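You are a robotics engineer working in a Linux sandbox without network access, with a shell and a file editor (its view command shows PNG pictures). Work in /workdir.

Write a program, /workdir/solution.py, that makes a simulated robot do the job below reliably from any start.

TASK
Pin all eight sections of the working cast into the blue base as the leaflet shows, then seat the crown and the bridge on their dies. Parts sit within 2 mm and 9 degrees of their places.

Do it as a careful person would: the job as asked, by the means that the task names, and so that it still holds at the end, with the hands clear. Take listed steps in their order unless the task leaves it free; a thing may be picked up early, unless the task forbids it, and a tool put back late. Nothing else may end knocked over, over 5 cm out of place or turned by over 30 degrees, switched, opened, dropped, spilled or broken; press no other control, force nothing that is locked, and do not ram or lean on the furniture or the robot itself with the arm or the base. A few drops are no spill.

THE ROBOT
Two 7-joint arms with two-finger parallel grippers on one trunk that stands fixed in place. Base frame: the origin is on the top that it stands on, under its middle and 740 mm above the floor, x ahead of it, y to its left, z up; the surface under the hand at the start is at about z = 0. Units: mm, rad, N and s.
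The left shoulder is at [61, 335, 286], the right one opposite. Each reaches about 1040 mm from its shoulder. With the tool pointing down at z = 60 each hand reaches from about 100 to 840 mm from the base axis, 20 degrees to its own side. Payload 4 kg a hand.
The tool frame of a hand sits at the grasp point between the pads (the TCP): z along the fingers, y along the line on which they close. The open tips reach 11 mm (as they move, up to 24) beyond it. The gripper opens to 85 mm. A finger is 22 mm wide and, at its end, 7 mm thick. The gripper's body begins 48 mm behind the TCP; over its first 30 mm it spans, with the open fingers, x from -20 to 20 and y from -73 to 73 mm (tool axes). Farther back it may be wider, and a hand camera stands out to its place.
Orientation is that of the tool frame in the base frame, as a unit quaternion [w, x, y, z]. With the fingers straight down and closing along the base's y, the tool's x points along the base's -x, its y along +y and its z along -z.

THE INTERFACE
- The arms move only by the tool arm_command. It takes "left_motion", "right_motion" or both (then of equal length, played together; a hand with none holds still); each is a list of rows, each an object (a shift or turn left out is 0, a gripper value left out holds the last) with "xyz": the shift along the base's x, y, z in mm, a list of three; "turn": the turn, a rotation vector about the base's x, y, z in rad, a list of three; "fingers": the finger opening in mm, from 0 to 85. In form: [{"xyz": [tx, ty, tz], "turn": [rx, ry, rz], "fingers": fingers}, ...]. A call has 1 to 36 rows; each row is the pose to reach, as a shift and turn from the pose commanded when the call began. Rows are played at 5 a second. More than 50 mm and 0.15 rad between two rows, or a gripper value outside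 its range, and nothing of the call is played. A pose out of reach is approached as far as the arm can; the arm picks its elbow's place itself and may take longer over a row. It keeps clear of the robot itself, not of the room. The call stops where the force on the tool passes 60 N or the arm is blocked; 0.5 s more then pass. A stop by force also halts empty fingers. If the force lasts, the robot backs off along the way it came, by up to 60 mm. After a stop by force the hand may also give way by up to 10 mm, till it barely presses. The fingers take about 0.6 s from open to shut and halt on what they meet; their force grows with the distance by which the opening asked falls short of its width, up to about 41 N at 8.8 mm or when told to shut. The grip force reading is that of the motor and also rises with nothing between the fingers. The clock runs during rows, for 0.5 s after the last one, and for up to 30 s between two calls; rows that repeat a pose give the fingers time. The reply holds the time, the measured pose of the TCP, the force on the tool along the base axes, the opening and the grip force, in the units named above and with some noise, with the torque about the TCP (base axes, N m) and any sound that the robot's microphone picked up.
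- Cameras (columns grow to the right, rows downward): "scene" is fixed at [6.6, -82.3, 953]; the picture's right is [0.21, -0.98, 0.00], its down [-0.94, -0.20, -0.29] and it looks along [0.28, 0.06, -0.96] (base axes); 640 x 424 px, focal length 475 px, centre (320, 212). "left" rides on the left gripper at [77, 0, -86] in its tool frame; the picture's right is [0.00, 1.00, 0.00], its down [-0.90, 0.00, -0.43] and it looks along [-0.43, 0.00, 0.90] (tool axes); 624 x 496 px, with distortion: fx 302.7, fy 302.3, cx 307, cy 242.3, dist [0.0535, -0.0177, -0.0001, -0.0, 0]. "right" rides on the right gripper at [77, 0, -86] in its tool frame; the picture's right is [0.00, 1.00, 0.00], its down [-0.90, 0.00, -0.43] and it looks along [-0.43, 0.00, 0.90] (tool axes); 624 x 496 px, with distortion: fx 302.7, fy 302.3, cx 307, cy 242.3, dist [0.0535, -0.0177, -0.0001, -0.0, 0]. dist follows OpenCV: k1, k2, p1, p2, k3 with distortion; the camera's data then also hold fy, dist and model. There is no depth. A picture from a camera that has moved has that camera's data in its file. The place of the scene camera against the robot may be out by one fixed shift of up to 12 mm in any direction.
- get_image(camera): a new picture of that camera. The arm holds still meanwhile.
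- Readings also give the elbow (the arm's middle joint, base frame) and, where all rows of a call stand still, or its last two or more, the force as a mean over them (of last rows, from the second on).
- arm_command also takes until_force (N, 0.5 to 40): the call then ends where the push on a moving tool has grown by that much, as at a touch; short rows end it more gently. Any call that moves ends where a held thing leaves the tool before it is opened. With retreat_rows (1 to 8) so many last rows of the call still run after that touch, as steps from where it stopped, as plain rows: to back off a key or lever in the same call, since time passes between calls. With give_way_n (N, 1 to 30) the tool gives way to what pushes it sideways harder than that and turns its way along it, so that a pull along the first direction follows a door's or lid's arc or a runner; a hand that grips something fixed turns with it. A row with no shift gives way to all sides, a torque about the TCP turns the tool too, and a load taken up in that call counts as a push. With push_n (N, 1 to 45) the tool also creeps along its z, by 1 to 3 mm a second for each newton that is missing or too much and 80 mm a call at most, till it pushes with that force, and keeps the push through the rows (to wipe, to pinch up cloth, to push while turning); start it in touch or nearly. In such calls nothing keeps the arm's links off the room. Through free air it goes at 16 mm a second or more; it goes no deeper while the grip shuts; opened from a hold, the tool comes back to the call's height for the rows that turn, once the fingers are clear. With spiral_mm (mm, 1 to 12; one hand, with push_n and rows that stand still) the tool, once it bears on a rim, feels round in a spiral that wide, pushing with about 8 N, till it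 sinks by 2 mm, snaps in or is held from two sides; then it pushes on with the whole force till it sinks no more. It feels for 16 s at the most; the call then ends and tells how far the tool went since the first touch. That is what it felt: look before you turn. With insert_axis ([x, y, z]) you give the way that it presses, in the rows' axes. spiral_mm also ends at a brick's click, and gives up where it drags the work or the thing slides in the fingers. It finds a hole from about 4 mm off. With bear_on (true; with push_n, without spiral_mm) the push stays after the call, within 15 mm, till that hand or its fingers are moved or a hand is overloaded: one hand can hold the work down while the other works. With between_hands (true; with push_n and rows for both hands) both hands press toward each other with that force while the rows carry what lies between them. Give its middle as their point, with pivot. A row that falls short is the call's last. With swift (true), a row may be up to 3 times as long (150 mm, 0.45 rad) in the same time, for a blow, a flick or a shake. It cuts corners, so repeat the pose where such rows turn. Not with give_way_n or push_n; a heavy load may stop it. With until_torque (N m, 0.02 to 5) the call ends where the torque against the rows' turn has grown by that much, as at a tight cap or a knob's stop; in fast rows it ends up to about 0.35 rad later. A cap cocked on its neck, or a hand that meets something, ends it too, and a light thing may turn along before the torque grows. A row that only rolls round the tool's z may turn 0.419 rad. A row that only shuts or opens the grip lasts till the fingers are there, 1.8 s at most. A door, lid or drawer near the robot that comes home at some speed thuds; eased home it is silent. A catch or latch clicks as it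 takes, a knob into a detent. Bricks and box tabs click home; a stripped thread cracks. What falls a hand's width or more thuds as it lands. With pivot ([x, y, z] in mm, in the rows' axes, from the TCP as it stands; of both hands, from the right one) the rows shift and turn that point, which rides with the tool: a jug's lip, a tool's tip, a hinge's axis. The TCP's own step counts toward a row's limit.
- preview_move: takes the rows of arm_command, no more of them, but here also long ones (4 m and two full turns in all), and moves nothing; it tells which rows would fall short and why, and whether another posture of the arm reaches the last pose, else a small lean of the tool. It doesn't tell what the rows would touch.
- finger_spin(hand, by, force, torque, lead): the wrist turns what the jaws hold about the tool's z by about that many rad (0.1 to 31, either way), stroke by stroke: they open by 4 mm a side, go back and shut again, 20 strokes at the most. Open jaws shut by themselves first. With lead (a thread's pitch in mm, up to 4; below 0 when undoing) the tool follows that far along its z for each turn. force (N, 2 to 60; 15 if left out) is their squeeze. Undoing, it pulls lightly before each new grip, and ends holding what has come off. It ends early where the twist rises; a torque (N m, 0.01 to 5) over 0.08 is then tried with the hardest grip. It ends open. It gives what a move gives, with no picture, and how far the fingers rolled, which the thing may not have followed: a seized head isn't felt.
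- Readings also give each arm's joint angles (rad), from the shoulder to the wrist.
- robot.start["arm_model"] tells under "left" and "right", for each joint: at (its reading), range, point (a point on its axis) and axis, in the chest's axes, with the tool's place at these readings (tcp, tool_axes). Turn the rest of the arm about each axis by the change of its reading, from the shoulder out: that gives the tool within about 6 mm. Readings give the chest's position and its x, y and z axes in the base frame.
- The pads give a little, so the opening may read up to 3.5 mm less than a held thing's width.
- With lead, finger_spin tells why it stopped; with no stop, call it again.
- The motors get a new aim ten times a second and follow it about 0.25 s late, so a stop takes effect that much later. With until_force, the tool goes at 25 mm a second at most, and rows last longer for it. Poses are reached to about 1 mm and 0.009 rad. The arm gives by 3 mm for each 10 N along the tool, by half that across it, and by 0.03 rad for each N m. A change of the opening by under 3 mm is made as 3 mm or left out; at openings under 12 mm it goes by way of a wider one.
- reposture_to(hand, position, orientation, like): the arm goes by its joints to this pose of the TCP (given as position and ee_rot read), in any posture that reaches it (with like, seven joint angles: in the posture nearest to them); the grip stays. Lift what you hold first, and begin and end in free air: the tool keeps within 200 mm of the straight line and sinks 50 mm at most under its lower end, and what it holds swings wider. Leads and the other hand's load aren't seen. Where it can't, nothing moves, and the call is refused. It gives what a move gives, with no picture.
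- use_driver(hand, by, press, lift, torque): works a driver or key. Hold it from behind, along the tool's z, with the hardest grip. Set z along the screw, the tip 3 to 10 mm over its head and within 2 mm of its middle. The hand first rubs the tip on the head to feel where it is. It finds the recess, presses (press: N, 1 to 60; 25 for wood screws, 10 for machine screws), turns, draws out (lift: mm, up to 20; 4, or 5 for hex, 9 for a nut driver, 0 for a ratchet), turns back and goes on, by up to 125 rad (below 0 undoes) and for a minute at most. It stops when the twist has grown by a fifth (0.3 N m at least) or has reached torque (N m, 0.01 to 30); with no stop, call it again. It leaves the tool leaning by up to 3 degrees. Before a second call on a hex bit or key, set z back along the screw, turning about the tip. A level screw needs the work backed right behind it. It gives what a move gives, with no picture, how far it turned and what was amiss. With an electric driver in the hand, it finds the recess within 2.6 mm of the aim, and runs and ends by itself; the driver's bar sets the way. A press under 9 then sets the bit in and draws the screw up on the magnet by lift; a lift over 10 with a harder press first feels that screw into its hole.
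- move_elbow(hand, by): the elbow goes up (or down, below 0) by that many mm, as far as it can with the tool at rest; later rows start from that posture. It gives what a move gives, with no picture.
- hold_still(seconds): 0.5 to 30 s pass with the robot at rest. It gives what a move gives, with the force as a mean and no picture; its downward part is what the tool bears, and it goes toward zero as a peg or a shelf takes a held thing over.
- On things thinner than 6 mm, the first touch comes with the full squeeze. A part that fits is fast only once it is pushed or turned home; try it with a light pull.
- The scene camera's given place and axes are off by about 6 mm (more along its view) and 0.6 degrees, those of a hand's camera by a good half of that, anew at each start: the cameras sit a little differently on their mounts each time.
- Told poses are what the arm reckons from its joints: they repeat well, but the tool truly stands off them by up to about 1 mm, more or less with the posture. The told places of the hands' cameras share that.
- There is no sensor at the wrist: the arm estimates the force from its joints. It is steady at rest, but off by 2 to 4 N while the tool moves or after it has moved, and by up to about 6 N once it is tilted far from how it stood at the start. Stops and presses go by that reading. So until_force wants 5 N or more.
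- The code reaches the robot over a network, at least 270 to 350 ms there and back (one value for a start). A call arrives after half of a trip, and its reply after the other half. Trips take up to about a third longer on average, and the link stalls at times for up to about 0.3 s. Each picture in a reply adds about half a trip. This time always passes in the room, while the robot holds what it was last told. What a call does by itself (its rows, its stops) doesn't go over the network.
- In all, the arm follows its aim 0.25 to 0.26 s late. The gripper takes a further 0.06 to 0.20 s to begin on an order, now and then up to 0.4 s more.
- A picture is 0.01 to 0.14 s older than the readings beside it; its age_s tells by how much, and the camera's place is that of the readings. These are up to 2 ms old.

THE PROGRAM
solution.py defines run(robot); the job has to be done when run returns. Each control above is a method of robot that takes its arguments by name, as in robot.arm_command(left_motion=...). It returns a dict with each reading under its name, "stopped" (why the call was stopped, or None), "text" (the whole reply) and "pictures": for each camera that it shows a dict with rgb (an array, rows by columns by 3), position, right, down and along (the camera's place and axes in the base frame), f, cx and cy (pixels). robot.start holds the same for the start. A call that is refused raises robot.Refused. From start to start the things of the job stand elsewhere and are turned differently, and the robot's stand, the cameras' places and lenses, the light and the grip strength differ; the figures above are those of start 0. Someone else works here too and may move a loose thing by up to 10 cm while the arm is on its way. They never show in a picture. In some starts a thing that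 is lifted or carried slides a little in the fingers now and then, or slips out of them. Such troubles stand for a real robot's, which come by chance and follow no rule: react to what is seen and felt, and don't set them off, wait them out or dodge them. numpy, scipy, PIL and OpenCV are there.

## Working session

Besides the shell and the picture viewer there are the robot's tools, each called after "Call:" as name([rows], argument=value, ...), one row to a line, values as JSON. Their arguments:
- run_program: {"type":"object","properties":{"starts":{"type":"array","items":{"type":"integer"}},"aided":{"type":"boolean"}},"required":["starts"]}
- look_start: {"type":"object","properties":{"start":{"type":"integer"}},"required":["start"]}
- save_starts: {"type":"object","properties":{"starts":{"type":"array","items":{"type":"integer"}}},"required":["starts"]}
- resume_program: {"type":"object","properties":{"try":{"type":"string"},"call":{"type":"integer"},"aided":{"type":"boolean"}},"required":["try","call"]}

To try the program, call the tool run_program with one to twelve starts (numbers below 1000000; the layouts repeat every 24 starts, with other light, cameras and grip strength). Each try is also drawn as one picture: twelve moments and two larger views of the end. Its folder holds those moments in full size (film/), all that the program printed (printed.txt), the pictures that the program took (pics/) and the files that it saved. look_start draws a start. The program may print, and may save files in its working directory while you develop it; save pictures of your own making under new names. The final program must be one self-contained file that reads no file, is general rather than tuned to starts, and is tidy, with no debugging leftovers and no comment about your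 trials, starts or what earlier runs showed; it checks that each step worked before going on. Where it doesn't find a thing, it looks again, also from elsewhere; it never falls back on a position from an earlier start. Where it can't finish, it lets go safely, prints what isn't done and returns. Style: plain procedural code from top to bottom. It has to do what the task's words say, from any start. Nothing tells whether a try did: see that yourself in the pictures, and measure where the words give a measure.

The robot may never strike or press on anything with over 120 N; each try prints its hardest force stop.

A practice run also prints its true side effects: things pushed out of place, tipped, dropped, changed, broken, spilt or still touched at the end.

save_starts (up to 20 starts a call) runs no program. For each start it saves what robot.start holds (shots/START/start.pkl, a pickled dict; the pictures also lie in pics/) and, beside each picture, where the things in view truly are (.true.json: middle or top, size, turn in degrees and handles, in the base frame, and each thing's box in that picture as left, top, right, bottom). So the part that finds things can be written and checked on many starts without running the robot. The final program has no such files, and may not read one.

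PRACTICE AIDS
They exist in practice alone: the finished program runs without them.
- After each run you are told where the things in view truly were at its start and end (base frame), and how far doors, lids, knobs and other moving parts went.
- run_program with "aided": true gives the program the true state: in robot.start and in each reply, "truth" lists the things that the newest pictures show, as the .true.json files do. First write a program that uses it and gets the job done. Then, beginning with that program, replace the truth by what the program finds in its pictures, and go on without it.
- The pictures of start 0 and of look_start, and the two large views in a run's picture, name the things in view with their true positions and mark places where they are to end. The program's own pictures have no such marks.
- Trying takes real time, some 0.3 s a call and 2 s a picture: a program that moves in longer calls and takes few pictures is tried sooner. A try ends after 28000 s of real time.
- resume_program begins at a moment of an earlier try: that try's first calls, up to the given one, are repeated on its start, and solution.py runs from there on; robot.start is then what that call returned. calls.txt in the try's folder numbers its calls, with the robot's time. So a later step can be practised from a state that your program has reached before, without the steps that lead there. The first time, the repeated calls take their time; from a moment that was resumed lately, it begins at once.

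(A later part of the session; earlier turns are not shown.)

Call:
run_program(starts=[89,90,91,92,93,94,95,96,97,98,99,100], aided=true)

```text
start 89: the program ran to its end; ended at 2950 s after 1218 calls; force stops 0; side effects: none; picture: runs/033_start89/film.png
truly, at the start (base frame, mm): green-tipped die middle [111.0, 102.0, 23.0], turned -92.0 degrees; incisor section middle [106.0, 49.0, 26.0], turned -92.0 degrees; single molar section middle [107.0, -2.0, 24.0], turned -92.0 degrees; zirconia bridge middle [162.0, -194.0, 32.0], turned -101.0 degrees; three-tooth section middle [142.0, -295.0, 26.0], turned -101.0 degrees; red-tipped die middle [205.0, -224.0, 23.0], turned -101.0 degrees; two-molar section middle [193.0, -282.0, 24.0], turned -101.0 degrees; leaflet middle [465.0, -47.0, 133.0], turned -105.0 degrees; die hardener bottle middle [562.0, -440.0, 55.0], turned -96.0 degrees; dowel pins box middle [542.0, -570.0, 25.0], turned -87.0 degrees; die holder middle [176.0, -249.0, 17.0], turned -101.0 degrees
truly, at the end (base frame, mm): green-tipped die middle [251.0, -130.0, 67.0], turned -11.0 degrees; incisor section middle [222.0, -104.0, 70.0], turned -82.0 degrees; single molar section middle [263.0, -69.0, 68.0], turned -177.0 degrees; blue-tipped die middle [234.0, -124.0, 67.0], turned -28.0 degrees; metal crown middle [251.0, -70.0, 82.0], turned -170.0 degrees; zirconia bridge middle [244.0, -127.0, 82.0], turned -20.0 degrees; toothless section middle [242.0, -128.0, 64.0], turned -18.0 degrees; three-tooth section middle [234.0, -76.0, 70.0], turned -150.0 degrees; red-tipped die middle [251.0, -70.0, 67.0], turned -170.0 degrees; two-molar section middle [269.0, -132.0, 68.0], turned -2.0 degrees; dowel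 pins box middle [542.0, -570.0, 25.0], turned -87.0 degrees
All sections, the crown and the bridge are seated.

start 90: the program ran to its end; ended at 2461 s after 1061 calls; force stops 0; side effects: none; picture: runs/033_start90/film.png
truly, at the start (base frame, mm): green-tipped die middle [235.0, 474.0, 23.0], turned -76.0 degrees; incisor section middle [245.0, 423.0, 26.0], turned -76.0 degrees; single molar section middle [261.0, 373.0, 24.0], turned -76.0 degrees; blue-tipped die middle [287.0, 465.0, 23.0], turned -76.0 degrees; metal crown middle [302.0, 406.0, 32.0], turned -76.0 degrees; zirconia bridge middle [220.0, 112.0, 32.0], turned -120.0 degrees; three-tooth section middle [168.0, 23.0, 26.0], turned -120.0 degrees; red-tipped die middle [251.0, 70.0, 23.0], turned -120.0 degrees; two-molar section middle [220.0, 18.0, 24.0], turned -120.0 degrees; leaflet middle [477.0, 187.0, 133.0], turned -81.0 degrees; die holder middle [215.0, 56.0, 17.0], turned -120.0 degrees; die hardener bottle middle [562.0, -140.0, 55.0], turned -96.0 degrees; die holder middle [271.0, 430.0, 17.0], turned -76.0 degrees; dowel pins box middle [542.0, -270.0, 25.0], turned -87.0 degrees
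truly, at the end (base frame, mm): incisor section middle [417.0, 230.0, 39.0], turned -16.0 degrees; single molar section middle [263.0, 231.0, 68.0], turned -177.0 degrees; zirconia bridge middle [220.0, 112.0, 32.0], turned -120.0 degrees; three-tooth section middle [234.0, 223.0, 70.0], turned -150.0 degrees; red-tipped die middle [251.0, 70.0, 23.0], turned -120.0 degrees; two-molar section middle [269.0, 169.0, 68.0], turned -3.0 degrees; die holder middle [351.0, 235.0, 47.0], turned -174.0 degrees; leaflet middle [509.0, 186.0, 133.0], turned -88.0 degrees; die holder middle [215.0, 56.0, 17.0], turned -120.0 degrees
CRASH py", line 1799, in run
    fit_all([part for part in PARTS if part.kind != 'cap'])
    ~~~~~~~^^^^^^^^^^^^^^^^^^^^^^^^^^^^^^^^^^^^^^^^^^^^^^^^
  File "solution.py", line 1781, in fit_all
    fit_in(part)
    ~~~~~~^^^^^^
  File "solution.py", line 1847, in fit_in
    if part.kind != 'cap': raise RuntimeError('gave up')
                           ^^^^^^^^^^^^^^^^^^^^^^^^^^^^^
RuntimeError: gave up

start 91: the program ran to its end; ended at 1386 s after 656 calls; force stops 0; side effects: none; picture: runs/033_start91/film.png
truly, at the start (base frame, mm): green-tipped die middle [186.0, 64.0, 23.0], turned -129.0 degrees; incisor section middle [151.0, 25.0, 26.0], turned -129.0 degrees; single molar section middle [121.0, -17.0, 24.0], turned -129.0 degrees; three-tooth section middle [185.0, -262.0, 26.0], turned -60.0 degrees; two-molar section middle [215.0, -219.0, 24.0], turned -60.0 degrees; dowel pins box middle [542.0, -570.0, 25.0], turned -87.0 degrees; leaflet middle [491.0, 9.0, 133.0], turned -93.0 degrees; die hardener bottle middle [562.0, -440.0, 55.0], turned -96.0 degrees
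truly, at the end (base frame, mm): green-tipped die middle [252.0, -130.0, 67.0], turned -10.0 degrees; incisor section middle [221.0, -104.0, 70.0], turned -83.0 degrees; single molar section middle [263.0, -69.0, 68.0], turned -176.0 degrees; blue-tipped die middle [234.0, -124.0, 67.0], turned -29.0 degrees; metal crown middle [251.0, -70.0, 82.0], turned -171.0 degrees; zirconia bridge middle [244.0, -127.0, 82.0], turned -20.0 degrees; toothless section middle [242.0, -128.0, 64.0], turned -18.0 degrees; three-tooth section middle [234.0, -76.0, 70.0], turned -150.0 degrees; red-tipped die middle [251.0, -70.0, 67.0], turned -171.0 degrees; two-molar section middle [269.0, -132.0, 68.0], turned -4.0 degrees
All sections, the crown and the bridge are seated.

start 92: the program ran to its end; ended at 3145 s after 1306 calls; force stops 0; side effects: none; picture: runs/033_start92/film.png
truly, at the start (base frame, mm): green-tipped die middle [239.0, 416.0, 23.0], turned -73.0 degrees; incisor section middle [252.0, 366.0, 26.0], turned -73.0 degrees; single molar section middle [269.0, 317.0, 24.0], turned -73.0 degrees; blue-tipped die middle [292.0, 409.0, 23.0], turned -73.0 degrees; metal crown middle [309.0, 352.0, 32.0], turned -73.0 degrees; zirconia bridge middle [148.0, 65.0, 32.0], turned -94.0 degrees; toothless section middle [144.0, 15.0, 20.0], turned -94.0 degrees; three-tooth section middle [140.0, -38.0, 26.0], turned -94.0 degrees; red-tipped die middle [194.0, 41.0, 23.0], turned -94.0 degrees; two-molar section middle [190.0, -19.0, 24.0], turned -94.0 degrees; leaflet middle [484.0, 153.0, 133.0], turned -85.0 degrees; die holder middle [168.0, 13.0, 17.0], turned -94.0 degrees; die hardener bottle middle [562.0, -140.0, 55.0],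 turned -96.0 degrees; die holder middle [277.0, 373.0, 17.0], turned -73.0 degrees
truly, at the end (base frame, mm): green-tipped die middle [251.0, 170.0, 67.0], turned -10.0 degrees; incisor section middle [222.0, 196.0, 70.0], turned -83.0 degrees; single molar section middle [263.0, 231.0, 68.0], turned -177.0 degrees; blue-tipped die middle [234.0, 176.0, 67.0], turned -29.0 degrees; metal crown middle [252.0, 230.0, 82.0], turned -171.0 degrees; zirconia bridge middle [244.0, 173.0, 82.0], turned -20.0 degrees; toothless section middle [242.0, 172.0, 64.0], turned -18.0 degrees; three-tooth section middle [234.0, 223.0, 70.0], turned -150.0 degrees; red-tipped die middle [252.0, 230.0, 67.0], turned -171.0 degrees; two-molar section middle [269.0, 168.0, 68.0], turned -4.0 degrees
All sections, the crown and the bridge are seated.

start 93: the program ran to its end; ended at 984 s after 374 calls; force stops 0; side effects: none; picture: runs/033_start93/film.png
truly, at the start (base frame, mm): green-tipped die middle [113.0, 45.0, 23.0], turned -97.0 degrees; incisor section middle [104.0, -7.0, 26.0], turned -97.0 degrees; single molar section middle [100.0, -59.0, 24.0], turned -97.0 degrees; blue-tipped die middle [158.0, 17.0, 23.0], turned -97.0 degrees; metal crown middle [151.0, -42.0, 32.0], turned -97.0 degrees; zirconia bridge middle [282.0, -308.0, 32.0], turned -115.0 degrees; toothless section middle [260.0, -355.0, 20.0], turned -115.0 degrees; three-tooth section middle [238.0, -402.0, 26.0], turned -115.0 degrees; red-tipped die middle [316.0, -348.0, 23.0], turned -115.0 degrees; two-molar section middle [291.0, -402.0, 24.0], turned -115.0 degrees; die hardener bottle middle [562.0, -540.0, 55.0], turned -96.0 degrees; leaflet middle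 [468.0, -200.0, 133.0], turned -90.0 degrees; die holder middle [282.0, -365.0, 17.0], turned -115.0 degrees; dowel pins box middle [542.0, -670.0, 25.0], turned -87.0 degrees
truly, at the end (base frame, mm): green-tipped die middle [155.0, 44.0, 23.0], turned -96.0 degrees; incisor section middle [146.0, -7.0, 26.0], turned -97.0 degrees; single molar section middle [307.0, 78.0, 6.0], turned -50.0 degrees; blue-tipped die middle [200.0, 17.0, 23.0], turned -96.0 degrees; metal crown middle [193.0, -42.0, 32.0], turned -97.0 degrees; toothless section middle [260.0, -354.0, 20.0], turned -115.0 degrees; three-tooth section middle [238.0, -402.0, 26.0], turned -115.0 degrees; two-molar section middle [269.0, -232.0, 68.0], turned -3.0 degrees; die holder middle [173.0, -10.0, 17.0], turned -97.0 degrees
CRASH py", line 1799, in run
    fit_all([part for part in PARTS if part.kind != 'cap'])
    ~~~~~~~^^^^^^^^^^^^^^^^^^^^^^^^^^^^^^^^^^^^^^^^^^^^^^^^
  File "solution.py", line 1781, in fit_all
    fit_in(part)
    ~~~~~~^^^^^^
  File "solution.py", line 1847, in fit_in
    if part.kind != 'cap': raise RuntimeError('gave up')
                           ^^^^^^^^^^^^^^^^^^^^^^^^^^^^^
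RuntimeError: gave up

start 94: the program ran to its end; ended at 2668 s after 1117 calls; force stops 0; side effects: none; picture: runs/033_start94/film.png
truly, at the start (base frame, mm): green-tipped die middle [301.0, 449.0, 23.0], turned -121.0 degrees; incisor section middle [272.0, 405.0, 26.0], turned -121.0 degrees; single molar section middle [248.0, 359.0, 24.0], turned -121.0 degrees; blue-tipped die middle [331.0, 405.0, 23.0], turned -121.0 degrees; metal crown middle [300.0, 354.0, 32.0], turned -121.0 degrees; zirconia bridge middle [125.0, 99.0, 32.0], turned -90.0 degrees; toothless section middle [124.0, 48.0, 20.0], turned -90.0 degrees; three-tooth section middle [124.0, -4.0, 26.0], turned -90.0 degrees; red-tipped die middle [173.0, 78.0, 23.0], turned -90.0 degrees; two-molar section middle [172.0, 18.0, 24.0], turned -90.0 degrees; leaflet middle [510.0, 144.0, 133.0], turned -89.0 degrees; die holder middle [295.0, 392.0, 17.0], turned -121.0 degrees; die holder middle [149.0, 48.0, 17.0], turned -90.0 degrees; die hardener bottle middle [562.0, -140.0, 55.0], turned -96.0 degrees
truly, at the end (base frame, mm): green-tipped die middle [251.0, 170.0, 67.0], turned -10.0 degrees; incisor section middle [222.0, 196.0, 70.0], turned -83.0 degrees; single molar section middle [263.0, 231.0, 68.0], turned -179.0 degrees; blue-tipped die middle [234.0, 176.0, 67.0], turned -28.0 degrees; metal crown middle [252.0, 230.0, 82.0], turned 10.0 degrees; zirconia bridge middle [243.0, 173.0, 82.0], turned -19.0 degrees; toothless section middle [242.0, 172.0, 64.0], turned -19.0 degrees; three-tooth section middle [234.0, 223.0, 70.0], turned -150.0 degrees; red-tipped die middle [252.0, 230.0, 67.0], turned -170.0 degrees; two-molar section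 middle [269.0, 168.0, 68.0], turned -4.0 degrees
All sections, the crown and the bridge are seated.

start 95: the program ran to its end; ended at 1765 s after 761 calls; force stops 0; side effects: dies blue broken; picture: runs/033_start95/film.png
truly, at the start (base frame, mm): green-tipped die middle [18.0, -121.0, 23.0], turned -37.0 degrees; incisor section middle [58.0, -155.0, 26.0], turned -37.0 degrees; single molar section middle [101.0, -184.0, 24.0], turned -37.0 degrees; blue-tipped die middle [64.0, -96.0, 23.0], turned -37.0 degrees; metal crown middle [112.0, -132.0, 32.0], turned -37.0 degrees; zirconia bridge middle [353.0, -320.0, 32.0], turned -52.0 degrees; toothless section middle [384.0, -361.0, 20.0], turned -53.0 degrees; three-tooth section middle [416.0, -403.0, 26.0], turned -53.0 degrees; red-tipped die middle [404.0, -308.0, 23.0], turned -53.0 degrees; two-molar section middle [440.0, -356.0, 24.0], turned -53.0 degrees; leaflet middle [381.0, 7.0, 133.0], turned -37.0 degrees; die holder middle [403.0, -346.0, 17.0], turned -53.0 degrees; die hardener bottle middle [709.0, -197.0, 55.0], turned -51.0 degrees
truly, at the end (base frame, mm): green-tipped die middle [18.0, -121.0, 23.0], turned -37.0 degrees; incisor section middle [230.0, -199.0, 70.0], turned -38.0 degrees; single molar section middle [235.0, -146.0, 68.0], turned -132.0 degrees; blue-tipped die middle [-2263.0, 9475.0, -60735.0], turned -37.0 degrees; metal crown middle [112.0, -132.0, 32.0], turned -37.0 degrees; zirconia bridge middle [354.0, -321.0, 32.0], turned -52.0 degrees; toothless section middle [385.0, -361.0, 20.0], turned -52.0 degrees; three-tooth section middle [220.0, -172.0, 70.0], turned -106.0 degrees; red-tipped die middle [404.0, -308.0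, 23.0], turned -52.0 degrees; two-molar section middle [283.0, -186.0, 68.0], turned 42.0 degrees; leaflet middle [381.0, 7.0, 133.0], turned -37.0 degrees; die holder middle [74.0, -134.0, 17.0], turned -37.0 degrees; die holder middle [404.0, -347.0, 17.0], turned -52.0 degrees
CRASH py", line 1799, in run
    fit_all([part for part in PARTS if part.kind != 'cap'])
    ~~~~~~~^^^^^^^^^^^^^^^^^^^^^^^^^^^^^^^^^^^^^^^^^^^^^^^^
  File "solution.py", line 1781, in fit_all
    fit_in(part)
    ~~~~~~^^^^^^
  File "solution.py", line 1847, in fit_in
    if part.kind != 'cap': raise RuntimeError('gave up')
                           ^^^^^^^^^^^^^^^^^^^^^^^^^^^^^
RuntimeError: gave up

start 96: the program ran to its end; ended at 2193 s after 974 calls; force stops 0; side effects: none; picture: runs/033_start96/film.png
truly, at the start (base frame, mm): green-tipped die middle [195.0, 184.0, 23.0], turned -97.0 degrees; incisor section middle [186.0, 132.0, 26.0], turned -97.0 degrees; single molar section middle [183.0, 80.0, 24.0], turned -97.0 degrees; blue-tipped die middle [240.0, 156.0, 23.0], turned -97.0 degrees; metal crown middle [233.0, 97.0, 32.0], turned -97.0 degrees; zirconia bridge middle [246.0, -199.0, 32.0], turned -80.0 degrees; toothless section middle [254.0, -249.0, 20.0], turned -80.0 degrees; three-tooth section middle [263.0, -300.0, 26.0], turned -80.0 degrees; red-tipped die middle [296.0, -211.0, 23.0], turned -80.0 degrees; two-molar section middle [306.0, -270.0, 24.0], turned -80.0 degrees; leaflet middle [489.0, -43.0, 133.0], turned -87.0 degrees; die hardener bottle middle [562.0, -440.0, 55.0], turned -96.0 degrees; die holder middle [278.0, -245.0, 17.0], turned -80.0 degrees; die holder middle [213.0, 129.0, 17.0], turned -97.0 degrees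; dowel pins box middle [542.0, -570.0, 25.0], turned -87.0 degrees
truly, at the end (base frame, mm): green-tipped die middle [251.0, -130.0, 67.0], turned -10.0 degrees; incisor section middle [222.0, -104.0, 70.0], turned -82.0 degrees; single molar section middle [263.0, -69.0, 68.0], turned -177.0 degrees; blue-tipped die middle [234.0, -124.0, 67.0], turned -28.0 degrees; metal crown middle [252.0, -70.0, 82.0], turned -171.0 degrees; zirconia bridge middle [244.0, -127.0, 82.0], turned -20.0 degrees; toothless section middle [242.0, -128.0, 64.0], turned -19.0 degrees; three-tooth section middle [234.0, -76.0, 70.0], turned -150.0 degrees; red-tipped die middle [252.0, -70.0, 67.0], turned -170.0 degrees; two-molar section middle [269.0, -132.0, 68.0], turned -4.0 degrees
All sections, the crown and the bridge are seated.

start 97: the program ran to its end; ended at 1705 s after 805 calls; force stops 0; side effects: none; picture: runs/033_start97/film.png
truly, at the start (base frame, mm): green-tipped die middle [185.0, 392.0, 23.0], turned -54.0 degrees; incisor section middle [213.0, 348.0, 26.0], turned -54.0 degrees; single molar section middle [246.0, 308.0, 24.0], turned -54.0 degrees; blue-tipped die middle [237.0, 403.0, 23.0], turned -54.0 degrees; metal crown middle [272.0, 354.0, 32.0], turned -54.0 degrees; zirconia bridge middle [105.0, 54.0, 32.0], turned -96.0 degrees; toothless section middle [99.0, 3.0, 20.0], turned -96.0 degrees; three-tooth section middle [94.0, -49.0, 26.0], turned -96.0 degrees; red-tipped die middle [150.0, 28.0, 23.0], turned -96.0 degrees; two-molar section middle [144.0, -32.0, 24.0], turned -96.0 degrees; leaflet middle [495.0, 172.0, 133.0], turned -94.0 degrees; die hardener bottle middle [562.0, -140.0, 55.0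], turned -96.0 degrees; die holder middle [123.0, 1.0, 17.0], turned -96.0 degrees; dowel pins box middle [542.0, -270.0, 25.0], turned -87.0 degrees; die holder middle [235.0, 365.0, 17.0], turned -54.0 degrees
truly, at the end (base frame, mm): green-tipped die middle [252.0, 170.0, 67.0], turned -9.0 degrees; incisor section middle [221.0, 196.0, 70.0], turned -82.0 degrees; single molar section middle [263.0, 231.0, 68.0], turned -177.0 degrees; blue-tipped die middle [234.0, 176.0, 67.0], turned -29.0 degrees; metal crown middle [272.0, 354.0, 32.0], turned -54.0 degrees; zirconia bridge middle [236.0, -10.0, 4.0], turned 37.0 degrees; toothless section middle [242.0, 173.0, 64.0], turned -17.0 degrees; three-tooth section middle [234.0, 223.0, 70.0], turned -150.0 degrees; red-tipped die middle [152.0, -98.0, 7.0], turned 50.0 degrees; two-molar section middle [269.0, 168.0, 68.0], turned -3.0 degrees; die holder middle [210.0, 97.0, 17.0], turned 160.0 degrees; leaflet middle [495.0, 172.0, 133.0], turned -94.0 degrees; die holder middle [234.0, 365.0, 17.0], turned -54.0 degrees; die hardener bottle middle [562.0, -140.0, 55.0], turned -96.0 degrees
CRASH py", line 1799, in run
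    fit_all([part for part in PARTS if part.kind != 'cap'])
    ~~~~~~~^^^^^^^^^^^^^^^^^^^^^^^^^^^^^^^^^^^^^^^^^^^^^^^^
  File "solution.py", line 1781, in fit_all
    fit_in(part)
    ~~~~~~^^^^^^
  File "solution.py", line 1847, in fit_in
    if part.kind != 'cap': raise RuntimeError('gave up')
                           ^^^^^^^^^^^^^^^^^^^^^^^^^^^^^
RuntimeError: gave up

start 98: the program ran to its end; ended at 1625 s after 690 calls; force stops 0; side effects: none; picture: runs/033_start98/film.png
truly, at the start (base frame, mm): green-tipped die middle [140.0, -73.0, 23.0], turned -115.0 degrees; incisor section middle [115.0, -119.0, 26.0], turned -115.0 degrees; single molar section middle [95.0, -167.0, 24.0], turned -115.0 degrees; blue-tipped die middle [174.0, -114.0, 23.0], turned -115.0 degrees; metal crown middle [148.0, -168.0, 32.0], turned -115.0 degrees; zirconia bridge middle [194.0, -345.0, 32.0], turned -91.0 degrees; toothless section middle [192.0, -396.0, 20.0], turned -91.0 degrees; three-tooth section middle [191.0, -448.0, 26.0], turned -91.0 degrees; red-tipped die middle [241.0, -367.0, 23.0], turned -91.0 degrees; two-molar section middle [240.0, -427.0, 24.0], turned -91.0 degrees; die hardener bottle middle [562.0, -540.0, 55.0], turned -96.0 degrees; dowel pins box middle [542.0, -670.0, 25.0], turned -87.0 degrees; leaflet middle [435.0, -204.0, 133.0], turned -80.0 degrees; die holder middle [217.0, -396.0, 17.0], turned -91.0 degrees
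truly, at the end (base frame, mm): green-tipped die middle [140.0, -73.0, 23.0], turned -115.0 degrees; incisor section middle [143.0, -133.0, 29.0], turned -2.0 degrees; single molar section middle [263.0, -169.0, 68.0], turned -177.0 degrees; blue-tipped die middle [174.0, -114.0, 23.0], turned -115.0 degrees; metal crown middle [149.0, -168.0, 32.0], turned -115.0 degrees; zirconia bridge middle [218.0, -318.0, 32.0], turned -87.0 degrees; toothless section middle [221.0, -370.0, 20.0], turned -87.0 degrees; three-tooth section middle [234.0, -177.0, 70.0], turned -150.0 degrees; red-tipped die middle [267.0, -337.0, 23.0], turned -87.0 degrees; two-molar section middle [269.0, -232.0, 68.0], turned -3.0 degrees; die holder middle [140.0, -130.0, 17.0], turned -115.0 degrees; die holder middle [245.0, -368.0, 17.0], turned -87.0 degrees; leaflet middle [435.0, -204.0, 133.0], turned -80.0 degrees; dowel pins box middle [542.0, -670.0, 25.0], turned -87.0 degrees
CRASH py", line 1799, in run
    fit_all([part for part in PARTS if part.kind != 'cap'])
    ~~~~~~~^^^^^^^^^^^^^^^^^^^^^^^^^^^^^^^^^^^^^^^^^^^^^^^^
  File "solution.py", line 1781, in fit_all
    fit_in(part)
    ~~~~~~^^^^^^
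  File "solution.py", line 1847, in fit_in
    if part.kind != 'cap': raise RuntimeError('gave up')
                           ^^^^^^^^^^^^^^^^^^^^^^^^^^^^^
RuntimeError: gave up

start 99: the program ran to its end; ended at 1998 s after 891 calls; force stops 0; side effects: none; picture: runs/033_start99/film.png
truly, at the start (base frame, mm): green-tipped die middle [190.0, 129.0, 23.0], turned -119.0 degrees; incisor section middle [163.0, 84.0, 26.0], turned -119.0 degrees; single molar section middle [140.0, 38.0, 24.0], turned -119.0 degrees; blue-tipped die middle [222.0, 87.0, 23.0], turned -119.0 degrees; metal crown middle [193.0, 34.0, 32.0], turned -119.0 degrees; zirconia bridge middle [156.0, -306.0, 32.0], turned -95.0 degrees; red-tipped die middle [201.0, -332.0, 23.0], turned -95.0 degrees; two-molar section middle [195.0, -391.0, 24.0], turned -95.0 degrees; die hardener bottle middle [512.0, -490.0, 55.0], turned -96.0 degrees; dowel pins box middle [492.0, -620.0, 25.0], turned -87.0 degrees; leaflet middle [393.0, -213.0, 133.0], turned -91.0 degrees; die holder middle [175.0, -359.0, 17.0], turned -95.0 degrees
truly, at the end (base frame, mm): green-tipped die middle [202.0, -180.0, 67.0], turned -10.0 degrees; incisor section middle [171.0, -154.0, 70.0], turned -82.0 degrees; single molar section middle [213.0, -119.0, 68.0], turned -176.0 degrees; blue-tipped die middle [184.0, -174.0, 67.0], turned -28.0 degrees; metal crown middle [201.0, -120.0, 82.0], turned -171.0 degrees; zirconia bridge middle [194.0, -177.0, 82.0], turned -20.0 degrees; toothless section middle [192.0, -178.0, 64.0], turned -18.0 degrees; three-tooth section middle [184.0, -126.0, 70.0], turned -150.0 degrees; red-tipped die middle [201.0, -120.0, 67.0], turned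 -170.0 degrees; two-molar section middle [219.0, -182.0, 68.0], turned -2.0 degrees; dowel pins box middle [492.0, -620.0, 25.0], turned -87.0 degrees; die hardener bottle middle [512.0, -490.0, 55.0], turned -96.0 degrees
All sections, the crown and the bridge are seated.

start 100: the program ran to its end; ended at 883 s after 389 calls; force stops 0; side effects: none; picture: runs/033_start100/film.png
truly, at the start (base frame, mm): incisor section middle [75.0, -160.0, 26.0], turned -41.0 degrees; single molar section middle [116.0, -192.0, 24.0], turned -41.0 degrees; blue-tipped die middle [85.0, -102.0, 23.0], turned -41.0 degrees; metal crown middle [131.0, -141.0, 32.0], turned -41.0 degrees; zirconia bridge middle [280.0, -409.0, 32.0], turned -10.0 degrees; toothless section middle [330.0, -418.0, 20.0], turned -10.0 degrees; three-tooth section middle [382.0, -427.0, 26.0], turned -10.0 degrees; red-tipped die middle [309.0, -365.0, 23.0], turned -10.0 degrees; two-molar section middle [368.0, -376.0, 24.0], turned -10.0 degrees; leaflet middle [383.0, -87.0, 133.0], turned -58.0 degrees; die hardener bottle middle [708.0, -197.0, 55.0], turned -51.0 degrees; die holder middle [335.0, -394.0, 17.0], turned -10.0 degrees; dowel pins box middle [786.0, -303.0, 25.0], turned -42.0 degrees
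truly, at the end (base frame, mm): incisor section middle [75.0, -160.0, 26.0], turned -41.0 degrees; single molar section middle [235.0, -146.0, 68.0], turned -132.0 degrees; blue-tipped die middle [86.0, -102.0, 23.0], turned -41.0 degrees; metal crown middle [131.0, -141.0, 32.0], turned -41.0 degrees; zirconia bridge middle [280.0, -409.0, 32.0], turned -10.0 degrees; toothless section middle [330.0, -418.0, 20.0], turned -10.0 degrees; red-tipped die middle [309.0, -365.0, 23.0], turned -10.0 degrees; two-molar section middle [283.0, -186.0, 68.0], turned 43.0 degrees; leaflet middle [383.0, -87.0, 133.0], turned -58.0 degrees; die holder middle [93.0, -139.0, 17.0], turned -41.0 degrees; die holder middle [335.0, -394.0, 17.0], turned -10.0 degrees
CRASH py", line 1799, in run
    fit_all([part for part in PARTS if part.kind != 'cap'])
    ~~~~~~~^^^^^^^^^^^^^^^^^^^^^^^^^^^^^^^^^^^^^^^^^^^^^^^^
  File "solution.py", line 1781, in fit_all
    fit_in(part)
    ~~~~~~^^^^^^
  File "solution.py", line 1847, in fit_in
    if part.kind != 'cap': raise RuntimeError('gave up')
                           ^^^^^^^^^^^^^^^^^^^^^^^^^^^^^
RuntimeError: gave up
```

```bash
cd /workdir && ls && wc -l src/*.py && python rec.py 033 '' 520
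```

```text
ba0.py
ba1.py
ba2.py
ba3.py
ba4.pkl
ba4.py
ba5.py
base_fit.pkl
base_rect.pkl
build.py
cases.pkl
crop.py
cs.py
dev.py
dots0.pkl
e1.py
e10.py
e11.py
e12.py
e2.py
e3.py
e4.py
e5.py
e6.py
e7.py
e8.py
e9.py
ed.py
edge0.py
err.py
exp
fake.py
falls.pkl
falls.py
falls_fit.pkl
gaps.py
h0.py
h1.py
hviews.pkl
layouts.pkl
lg.py
lib0.py
lib1.py
lib2.py
mkcases.py
mkresume.py
mksurvey.py
model0.py
mont.py
off.py
old
pics
rec.py
runs
sheet.py
shots
slots.py
solution.py
src
start0
summ.py
survey.pkl
t1.py
t10.py
t11.py
t12.py
t13.py
t14.py
t15.py
t16.py
t17.py
t18.py
t19.py
t2.py
t20.py
t21.py
t22.py
t23.py
t24.py
t25.py
t26.py
t27.py
t28.py
t29.py
t3.py
t30.py
t31.py
t32.py
t33.py
t4.py
t40.py
t41.py
t42.py
t43.py
t44.py
t45.py
t46.py
t47.py
t48.py
t49.py
t5.py
t50.py
t51.py
t52.py
t53.py
t54.py
t55.py
t56.py
t57.py
t58.py
t59.py
t6.py
t60.py
t61.py
t62.py
t63.py
t64.py
t65.py
t7.py
t8.py
t9.py
v
vh.py
vh2.py
vis0.py
  111 src/a_geometry.py
  198 src/b_things.py
  387 src/c_vision.py
  146 src/c_z_loose.py
  252 src/d_motion.py
  180 src/e_job.py
  531 src/f_job.py
   31 src/z_dev.py
 1836 total
89 incisor section  drop [ 220 -104 132 ] LOST s0.74 s0.52! #39L 63 [168 -73 11] 90 162 T[170 -70 10] RELAY l5.2!! r5.8! r5.8 rf0.63 rf0.62 s0.74 s0.41! #47L 56 [331  239 10] 106 7 T[330 236 10] l7.6 rf0.8 rf0.7 in7.1
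89 blue die  drop [199 -30 136 ] LOST s0.59 s0.22! #60L 72 [301 -54 3] 90 -24 T[301 -58 4] RELAY l7.4! rf0.78 rf0.71 s0.62! #68L 63 [312 119 3] 90 139 T[315 123 4] r6.3 RELAY l2.0 rf0.71 rf0.8 s0.62! #76L 66 [332 239 3] 90 141 T[334 242 4] r5.8 rf0.71 rf0.79 in8.0 r1.8 in0.1
89 crown  drop [248 -71 136 ] LOST! s0.45! #112L 62 [191 64 3] 180 -66 T? RELAY l3.8! rf0.54 rf0.64 QUARTER s0.46! #120L 61 [191 64 3] 180 25 T[192 64 4] RELAY r8.2 RELAY RELAY SWEEP s0.44! #126L 61 [191 64 3] 180 -65 T[192 64 4] RELAY r3.1 rf0.55 rf0.69! s0.3! #134L 79 [330 240 3] 180 180 T[329 240 4] RELAY l9.0 rf0.66 rf0.71! s0.28! #142L 78 [324 234 3] 180 138 T? RELAY r8.8 rf0.46 rf0.67 s0.33! #150L 62 [311 123  5] 97 -3 T[311 122 6] RELAY r4.9 rf0.82 rf0.8 s0.22! #158L 69 [328 237 3] 180 136 T[328 237 4] RELAY r6.9 rf0 …4.6 in4.5 in4.3 in4.2 in-0.1 l2.9 in0.3!
90 two-molar section  drop [224 30 137 ] LOST s0.76! #24L 57 [226 42 29] 90 -99 T[222 40 29] RELAY l0.8 rf0.58 rf0.61 s0.73 s0.67 s0.67! #32L 52 [255  -240 11] 91 34 T[255 -245 11] l3.5 rf0.53 rf0.49 in12.4 in12.5 in12.3 in12.1 in12.1 in12.2 in12.3 in12.3 s0.7! #56L 67 [262 168 83] 1 176 T[263 168 79] l1.1 rf0.68 rf0.68 in6.7! NOT! s0.68! #70L 6 [268 168 79] 0 177 T[269 168 74] l1.0 rf0.62 rf0.72 in0.2
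90 single molar section  drop [263 270 136 ] LOST s0.73! #83L 51 [287 321 7] 90 -9 T[288 326 6] RELAY r2.8 rf0.42 rf0.29 s0.73 s0.61 s0.54! #91L 56 [334 -159 5] 90 60 T[337 -163 6] l5.9 rf0.59 rf0.56 in7.1 l2.3! in12.8 in6.9 NOT! s0.63 s0.61! #114L 3 False T[263 221 70]! #117L 77 [263 216 69] 100 5 T[263 221 70] l5.7! rf0.74 rf0.69 s0.62 s0.62! #125L 3 False T[263 221 70]! #128L 76 [263 216 69] 100 5 T[263 221 70] l5.8!! r6.3 rf0.77 rf0.76 s0.64 s0.61! #136L 3 False T[262 221 70]! #139L 74 [263  216 69 ] 98 -175 T[262 221 70] l6.3 rf0.76  …3 231 75] r1.7! l2.0 rf0.78 rf0.72 in1.1
91 single molar section  drop [174 -37 135 ] LOST s0.74! #26L 69 [154 -4 23] 89 151 T[150 -7 24] RELAY l5.7! rf0.71 rf0.69 s0.72 s0.56 s0.48! #34L 62 [293 -301  5] 91 62 T[293 -305 6] l4.1 rf0.68 rf0.64 in8.7
91 crown  drop [197 -44 136 ] LOST s0.39 s0.09!! #84L 46 [202 -55 3] 0 139 T[202 -56 4] l4.7 rf0.47 rf0.15! s0.46! #92L 74 [252 -17 3] 0 161 T[252 -18 4] l3.1! rf0.67 rf0.46 QUARTER s0.42! #100L 7 [252 -17 3] 0 -20 T[252 -17 4] l3.6! rf0.75 rf0.65 in-0.2 l2.3 in-0.1
92 two-molar section  drop [250 121 136 ] LOST s0.78! #24L 6 [279  46 7] 99 62 T[274 49 8] RELAY l2.0! rf0.6 rf0.68! s0.78 s0.48 s0.42! #32L 6 [293 -19 6] 99 -46 T[297 -17 8] l5.3! rf0.64 rf0.62 in6.4 NOT! s0.68! #46L 58 [268 168 79] 0 177 T[269 169 74] l1.0 rf0.73 rf0.6 in0.1
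92 crown  drop[ 338 9 -180 128 2 LOST s0.61 s0.56 s0.55 #122L 3 False T[337 -149 4]!! #125L 3 False T[337 -149 4]!! #127L 3 False T[337 -149 4]! #130L 3 False T[337 -149 4]! #136L 3 False T[337 -149 4]! s0.32! #142L 78 [337 -149 3] 180 -173 T[337 -149 4] RELAY l6.2 rf0.71 rf0.71 s0.44! #150L 78 [162 -135 3] 180 -40 T[162 -135 4] RELAY l2.6 rf0.38 rf0.71! s0.61 s0.56 s0.54 #158L 3 False T[334 -181 4]!! #160L 33 [520 -290 5] 72 -47 T[334 -181 4] RELAY r6.5 rf0.12 s0.46 s0.45 s0.42! #167L 3 False T[334 -181 4]! #170L 3 False T …T[329 -185 4] l3.0! rf0.97 rf0.96 in-0.5
93 two-molar section  drop [ 286 -354 136 ] LOST s0.77! #24L 53 [272 -371 25] 98 20 T[273 -376 26] RELAY r3.0! rf0.85 rf0.58 s0.78! #32L 67 [236 180 6] 99 -1 T[237 185 8] r4.8 rf0.79 rf0.77 in1.3
93 single molar section  drop [179 -91 136 ] LOST s0.69 #45L 58 [48 -58 7 ] 100 -60 T[52 -57 8] RELAY l7.0 rf0.71 rf0.51! s0.61! #53L 6 [335 121 7] 99 45 T[339 118 8] r5.5 rf0.6 rf0.0 s0.73! #61L 55 [304 82 5] 91 3 T[307 78 6] r4.7 RELAY r4.3 RELAY RELAY GAVE
94 two-molar section  drop [185 38 136 ] LOST s0.75! #24L 6 [172  18 28] 1 90 T[172 18 24] l0.8! in0.1
94 single molar section  drop [252 294 136 ] LOST s0.65! #37L 68 [197 263 7 ] 99 -67 T[202 265 8] r5.9 RELAY r5.5! r5.5 r5.5!! r5.5 r6.2 rf0.59 rf0.45! s0.62 s0.59 s0.54! #45L 71 [293 -59 7] 99 -1 T[294 -65 8] RELAY r2.0 rf0.63 rf0.68 s0.62 s0.6 s0.49! #53L 69 [293 -60 7 ] 98 -45 T[290 -64 8] l5.9! RELAY r4.2 rf0.72 rf0.7 s0.72! #61L 53 [198 -113 5] 90 -160 T[196 -110 6] l5.5! RELAY r1.2 rf0.53 rf0.55 s0.69! #69L 6 [294  60 5] 90 -173 T[293 65 6] r4.4 l5.4 rf0.74 rf0.66 in8.1 NOT! s0.5! #83L 67 [262 231 80] 1 6 T[263 231 76] r1.7! l2.0 rf …3 231 76] r1.7! l2.0 rf0.79 rf0.77 in0.1
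94 incisor section  drop [282 333 135 ] LOST s0.7 s0.45 s0.44! #101L 5 [261 373 32] 37 -139 T[264 372 31] l5.7 rf0.22 s0.74 s0.54! #108L 59 [262 373 32] 33 -136 T[264 372 31] l5.6! rf0.66 rf0.63 in11.3 in11.3 in11.5 in11.3 in11.2 in6.9 r5.3 l5.5 in2.6
94 red die  drop [178 90 137 ] LOST s0.5! #151L 42 [172  78 27] 4 -91 T[172 78 23] r2.7! in3.2
94 crown  drop [281 279 200 ] LOST s0.45! #171L 67 [188  445 3] 0 129 T[188 445 4] l3.5 rf0.92 rf0.85 in-0.2
95 two-molar section  drop [ 310 -214 136 ] LOST s0.78! #21L 53 [340 -280 7] 97 -158 T[339 -276 8] r6.3! rf0.78 rf0.52 in8.0 NOT! s0.69! #35L 58 [283 -185 79] 1 -139 T[283 -186 74] l1.4 rf0.73 rf0.75 in0.5
95 incisor section  drop [ 173 -186 136 ] LOST s0.73 s0.67! #58L 62 [79 -176 27] 104 5 T[79 -175 29] RELAY l3.6! rf0.8 rf0.85 s0.74 s0.47! #66L 57 [349 -217 9] 106 58 T[346 -216 11] r7.7 rf0.74 rf0.67 in6.8 NOT! s0.73! #82L 3 False T[58 -155 26]! #85L 3 False T[58 -155 26] s0.74 s0.4! #91L 33 [57 -154 28] 2 -37 T[58 -155 26] l3.5 rf0.58 rf0.64 in0.4
95 blue die  drop[ 253 1 -205 99 9 in14.5 LOST s0.34 s0.15! #106L 3 False T[-2263 9475 -60735]! #109L 44 [283 -185 65] 90 -54 T[-2263 9475 -60735] RELAY l6.1 rf0.29 rf0.26 LOST s0.27! #117L 3 False T[-2263 9475 -60735]! #120L 3 False T[-2263 9475 -60735]! s0.37 s0.09! #126L 3 False T[-2263 9475 -60735]! #129L 38 [280 -183  65] 90 -41 T[-2263 9475 -60735] GAVE
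96 two-molar section  drop [ 296 -228 136 ] LOST s0.74! #21L 58 [332 -347 11] 91 -108 T[336 -351 11] l4.3 rf0.57 rf0.52 in6.6! NOT! s0.7 s0.08! #35L 75 [269 -131  79] 1 177 T[269 -131 74] l0.8!! r1.4 rf0.73 rf0.76 in0.6
96 incisor section  drop [215 -75 136 ] LOST s0.74 s0.61! #58L 69 [131 75 11] 89 101 T[135 76 10] l8.3 rf0.71 rf0.59 s0.74 s0.61! #66L 52 [121 72 11] 89 101 T[124 73 10] RELAY l3.4! rf0.57 rf0.56 s0.74 s0.5! #74L 72 [153 -179  10] 110 4 T[154 -182 10] RELAY l3.4! rf0.62 rf0.69 s0.74 s0.21! #82L 53 [151  -180 10] 111 94 T[154 -181 10] l7.4 rf0.76 rf0.75 in13.8 in11.1 in15.2 in14.9 in7.1
96 toothless section  drop [ 253 -236 137 ] LOST s0.7! #111L 74 [254 -261 22 ] 90 -137 T[251 -258 22] RELAY r5.5 rf0.69 rf0.69 s0.67! #119L 62 [332 263 3] 90 161 T[334 269 4] r5.2! rf0.68 rf0.62 in8.4 l2.5 in5.3
96 crown  drop [249 -71 146 ] LOST s0.42! #150L 81 [148 15 3] 0 10 T[148 16 4] r2.3! rf0.92 rf0.85 in-0.1
97 two-molar section  drop [182 13 136 ] LOST s0.75! #24L 48 [174 -0 28] 2 88 T[174 -1 24] l0.8! in0.2
97 single molar section  drop [256 258 136 ] LOST s0.54 s0.21! #37L 51 [297 246 7 ] 100 99 T[293 245 8] RELAY r4.3 rf0.85 rf0.77 s0.67 s0.59 s0.56! #45L 65 [271 -140 7 ] 99 45 T[268 -137 8] r5.2! rf0.76 rf0.79 in-0.0
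97 incisor section  drop [214 309 137 ] LOST! s0.74 s0.4! #63L 3 False T[213 349 26] r2.8 in-0.1
97 toothless section  drop [186 100 136 ] LOST s0.7! #81L 73 [144 127 3] 91 74 T[149 126 4] RELAY r5.9! rf0.77 rf0.78 s0.65 s0.58 s0.54! #89L 74 [272 -139 3] 90 1 T[273 -144 4] l5.6 rf0.68 rf0.59 in9.6 in11.2 in9.2 NOT! s0.59! #107L 8 [125 30 26] 11 90 T[126 30 22] l2.9 rf0.89 rf0.79 in4.6
98 two-molar section  drop [ 264 -284 137 ] LOST s0.74! #24L 71 [270 -309 39] 1 133 T[272 -309 35] l0.8 rf0.6 rf0.62 in6.6! NOT! s0.71! #38L 7 [269 -232 79] 1 177 T[269 -232 74] l0.8! rf0.72 rf0.77 in0.5
98 single molar section  drop [ 145 -168 136 ] LOST s0.73! #51L 57 [184 -232 5] 91 148 T[185 -227 6] RELAY l9.4! rf0.65 rf0.6 s0.63! #59L 63 [157 103 7 ] 99 46 T[154 107 8] r6.4! RELAY l4.2 rf0.69 rf0.67 s0.63! #67L 67 [154 105 6] 99 82 T[150 107 8] RELAY l4.2! rf0.6 rf0.67 s0.61! #75L 53 [236 187 6] 98 -98 T[231 188 8] l4.8 rf0.67 rf0.77 in7.6 NOT! s0.46! #89L 72 [263 -169 79] 2 3 T[263 -169 74] l1.1!! l1.9! rf0.72 rf0.66 in3.3!
98 incisor section  drop [ 179 -172 136 ] LOST s0.73 s0.67! #113L 69 [142 -136 27] 104 -2 T[143 -133 29] GAVE
99 incisor section  drop [ 171 -156 131 ] LOST s0.67 s0.46! #39L 54 [-47 -222 9] 106 100 T[-50 -222 11] RELAY l3.7! rf0.73 rf0.7 s0.75 s0.42! #47L 47 [83 -112 9] 104 -78 T[86 -110 11] l7.8 rf0.74 rf0.74 in7.6 l2.7 in0.4
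99 blue die  drop [217 72 136 ] LOST s0.21! #65L 3 False T[222 87 23] l1.8!! l1.8! l2.9 in0.3
99 toothless section  drop [ 217 -329 137 ] LOST s0.73 s0.56 #78L 9 [199  -378 21] 90 -127 T[196 -373 22] RELAY r4.3! r5.8!! l6.1 rf0.68 rf0.67! s0.65! #86L 62 [322 269 3] 91 116 T[326 273 4] RELAY l1.9! rf0.78 rf0.85 s0.65! #94L 66 [124  -51 3] 90 128 T[128 -47 4] RELAY l1.8! rf0.73 rf0.57 s0.64! #102L 57 [323 269  3] 89 -152 T[319 273 4] r5.9! RELAY l2.2 rf0.73 rf0.65 s0.68! #110L 59 [323 269 3] 91 158 T[323 275 4] l6.0 rf0.78 rf0.77 in7.8 l2.5 in5.7
100 single molar section  drop [ 156 -176 136 ] LOST s0.71! #26L 63 [195 -335  5] 92 37 T[201 -335 6] RELAY l7.6 rf0.66 rf0.61 s0.66 #34L 57 [107 126 6] 99 -90 T[112 127 8] r5.8 rf0.65 rf0.61 in0.1
100 three-tooth section  drop [ 346 -372 136 ] LOST #47L 3 False T[667 -400 8]! #53L 3 False T[667 -400 8]! s0.31 s0.29 #59L 3 False T[667 -400 8]! #62L 3 False T[667 -400 8] #65L 3 False T[667 -400 8]!! #71L 3 False T[667 -400 8] GAVE
```

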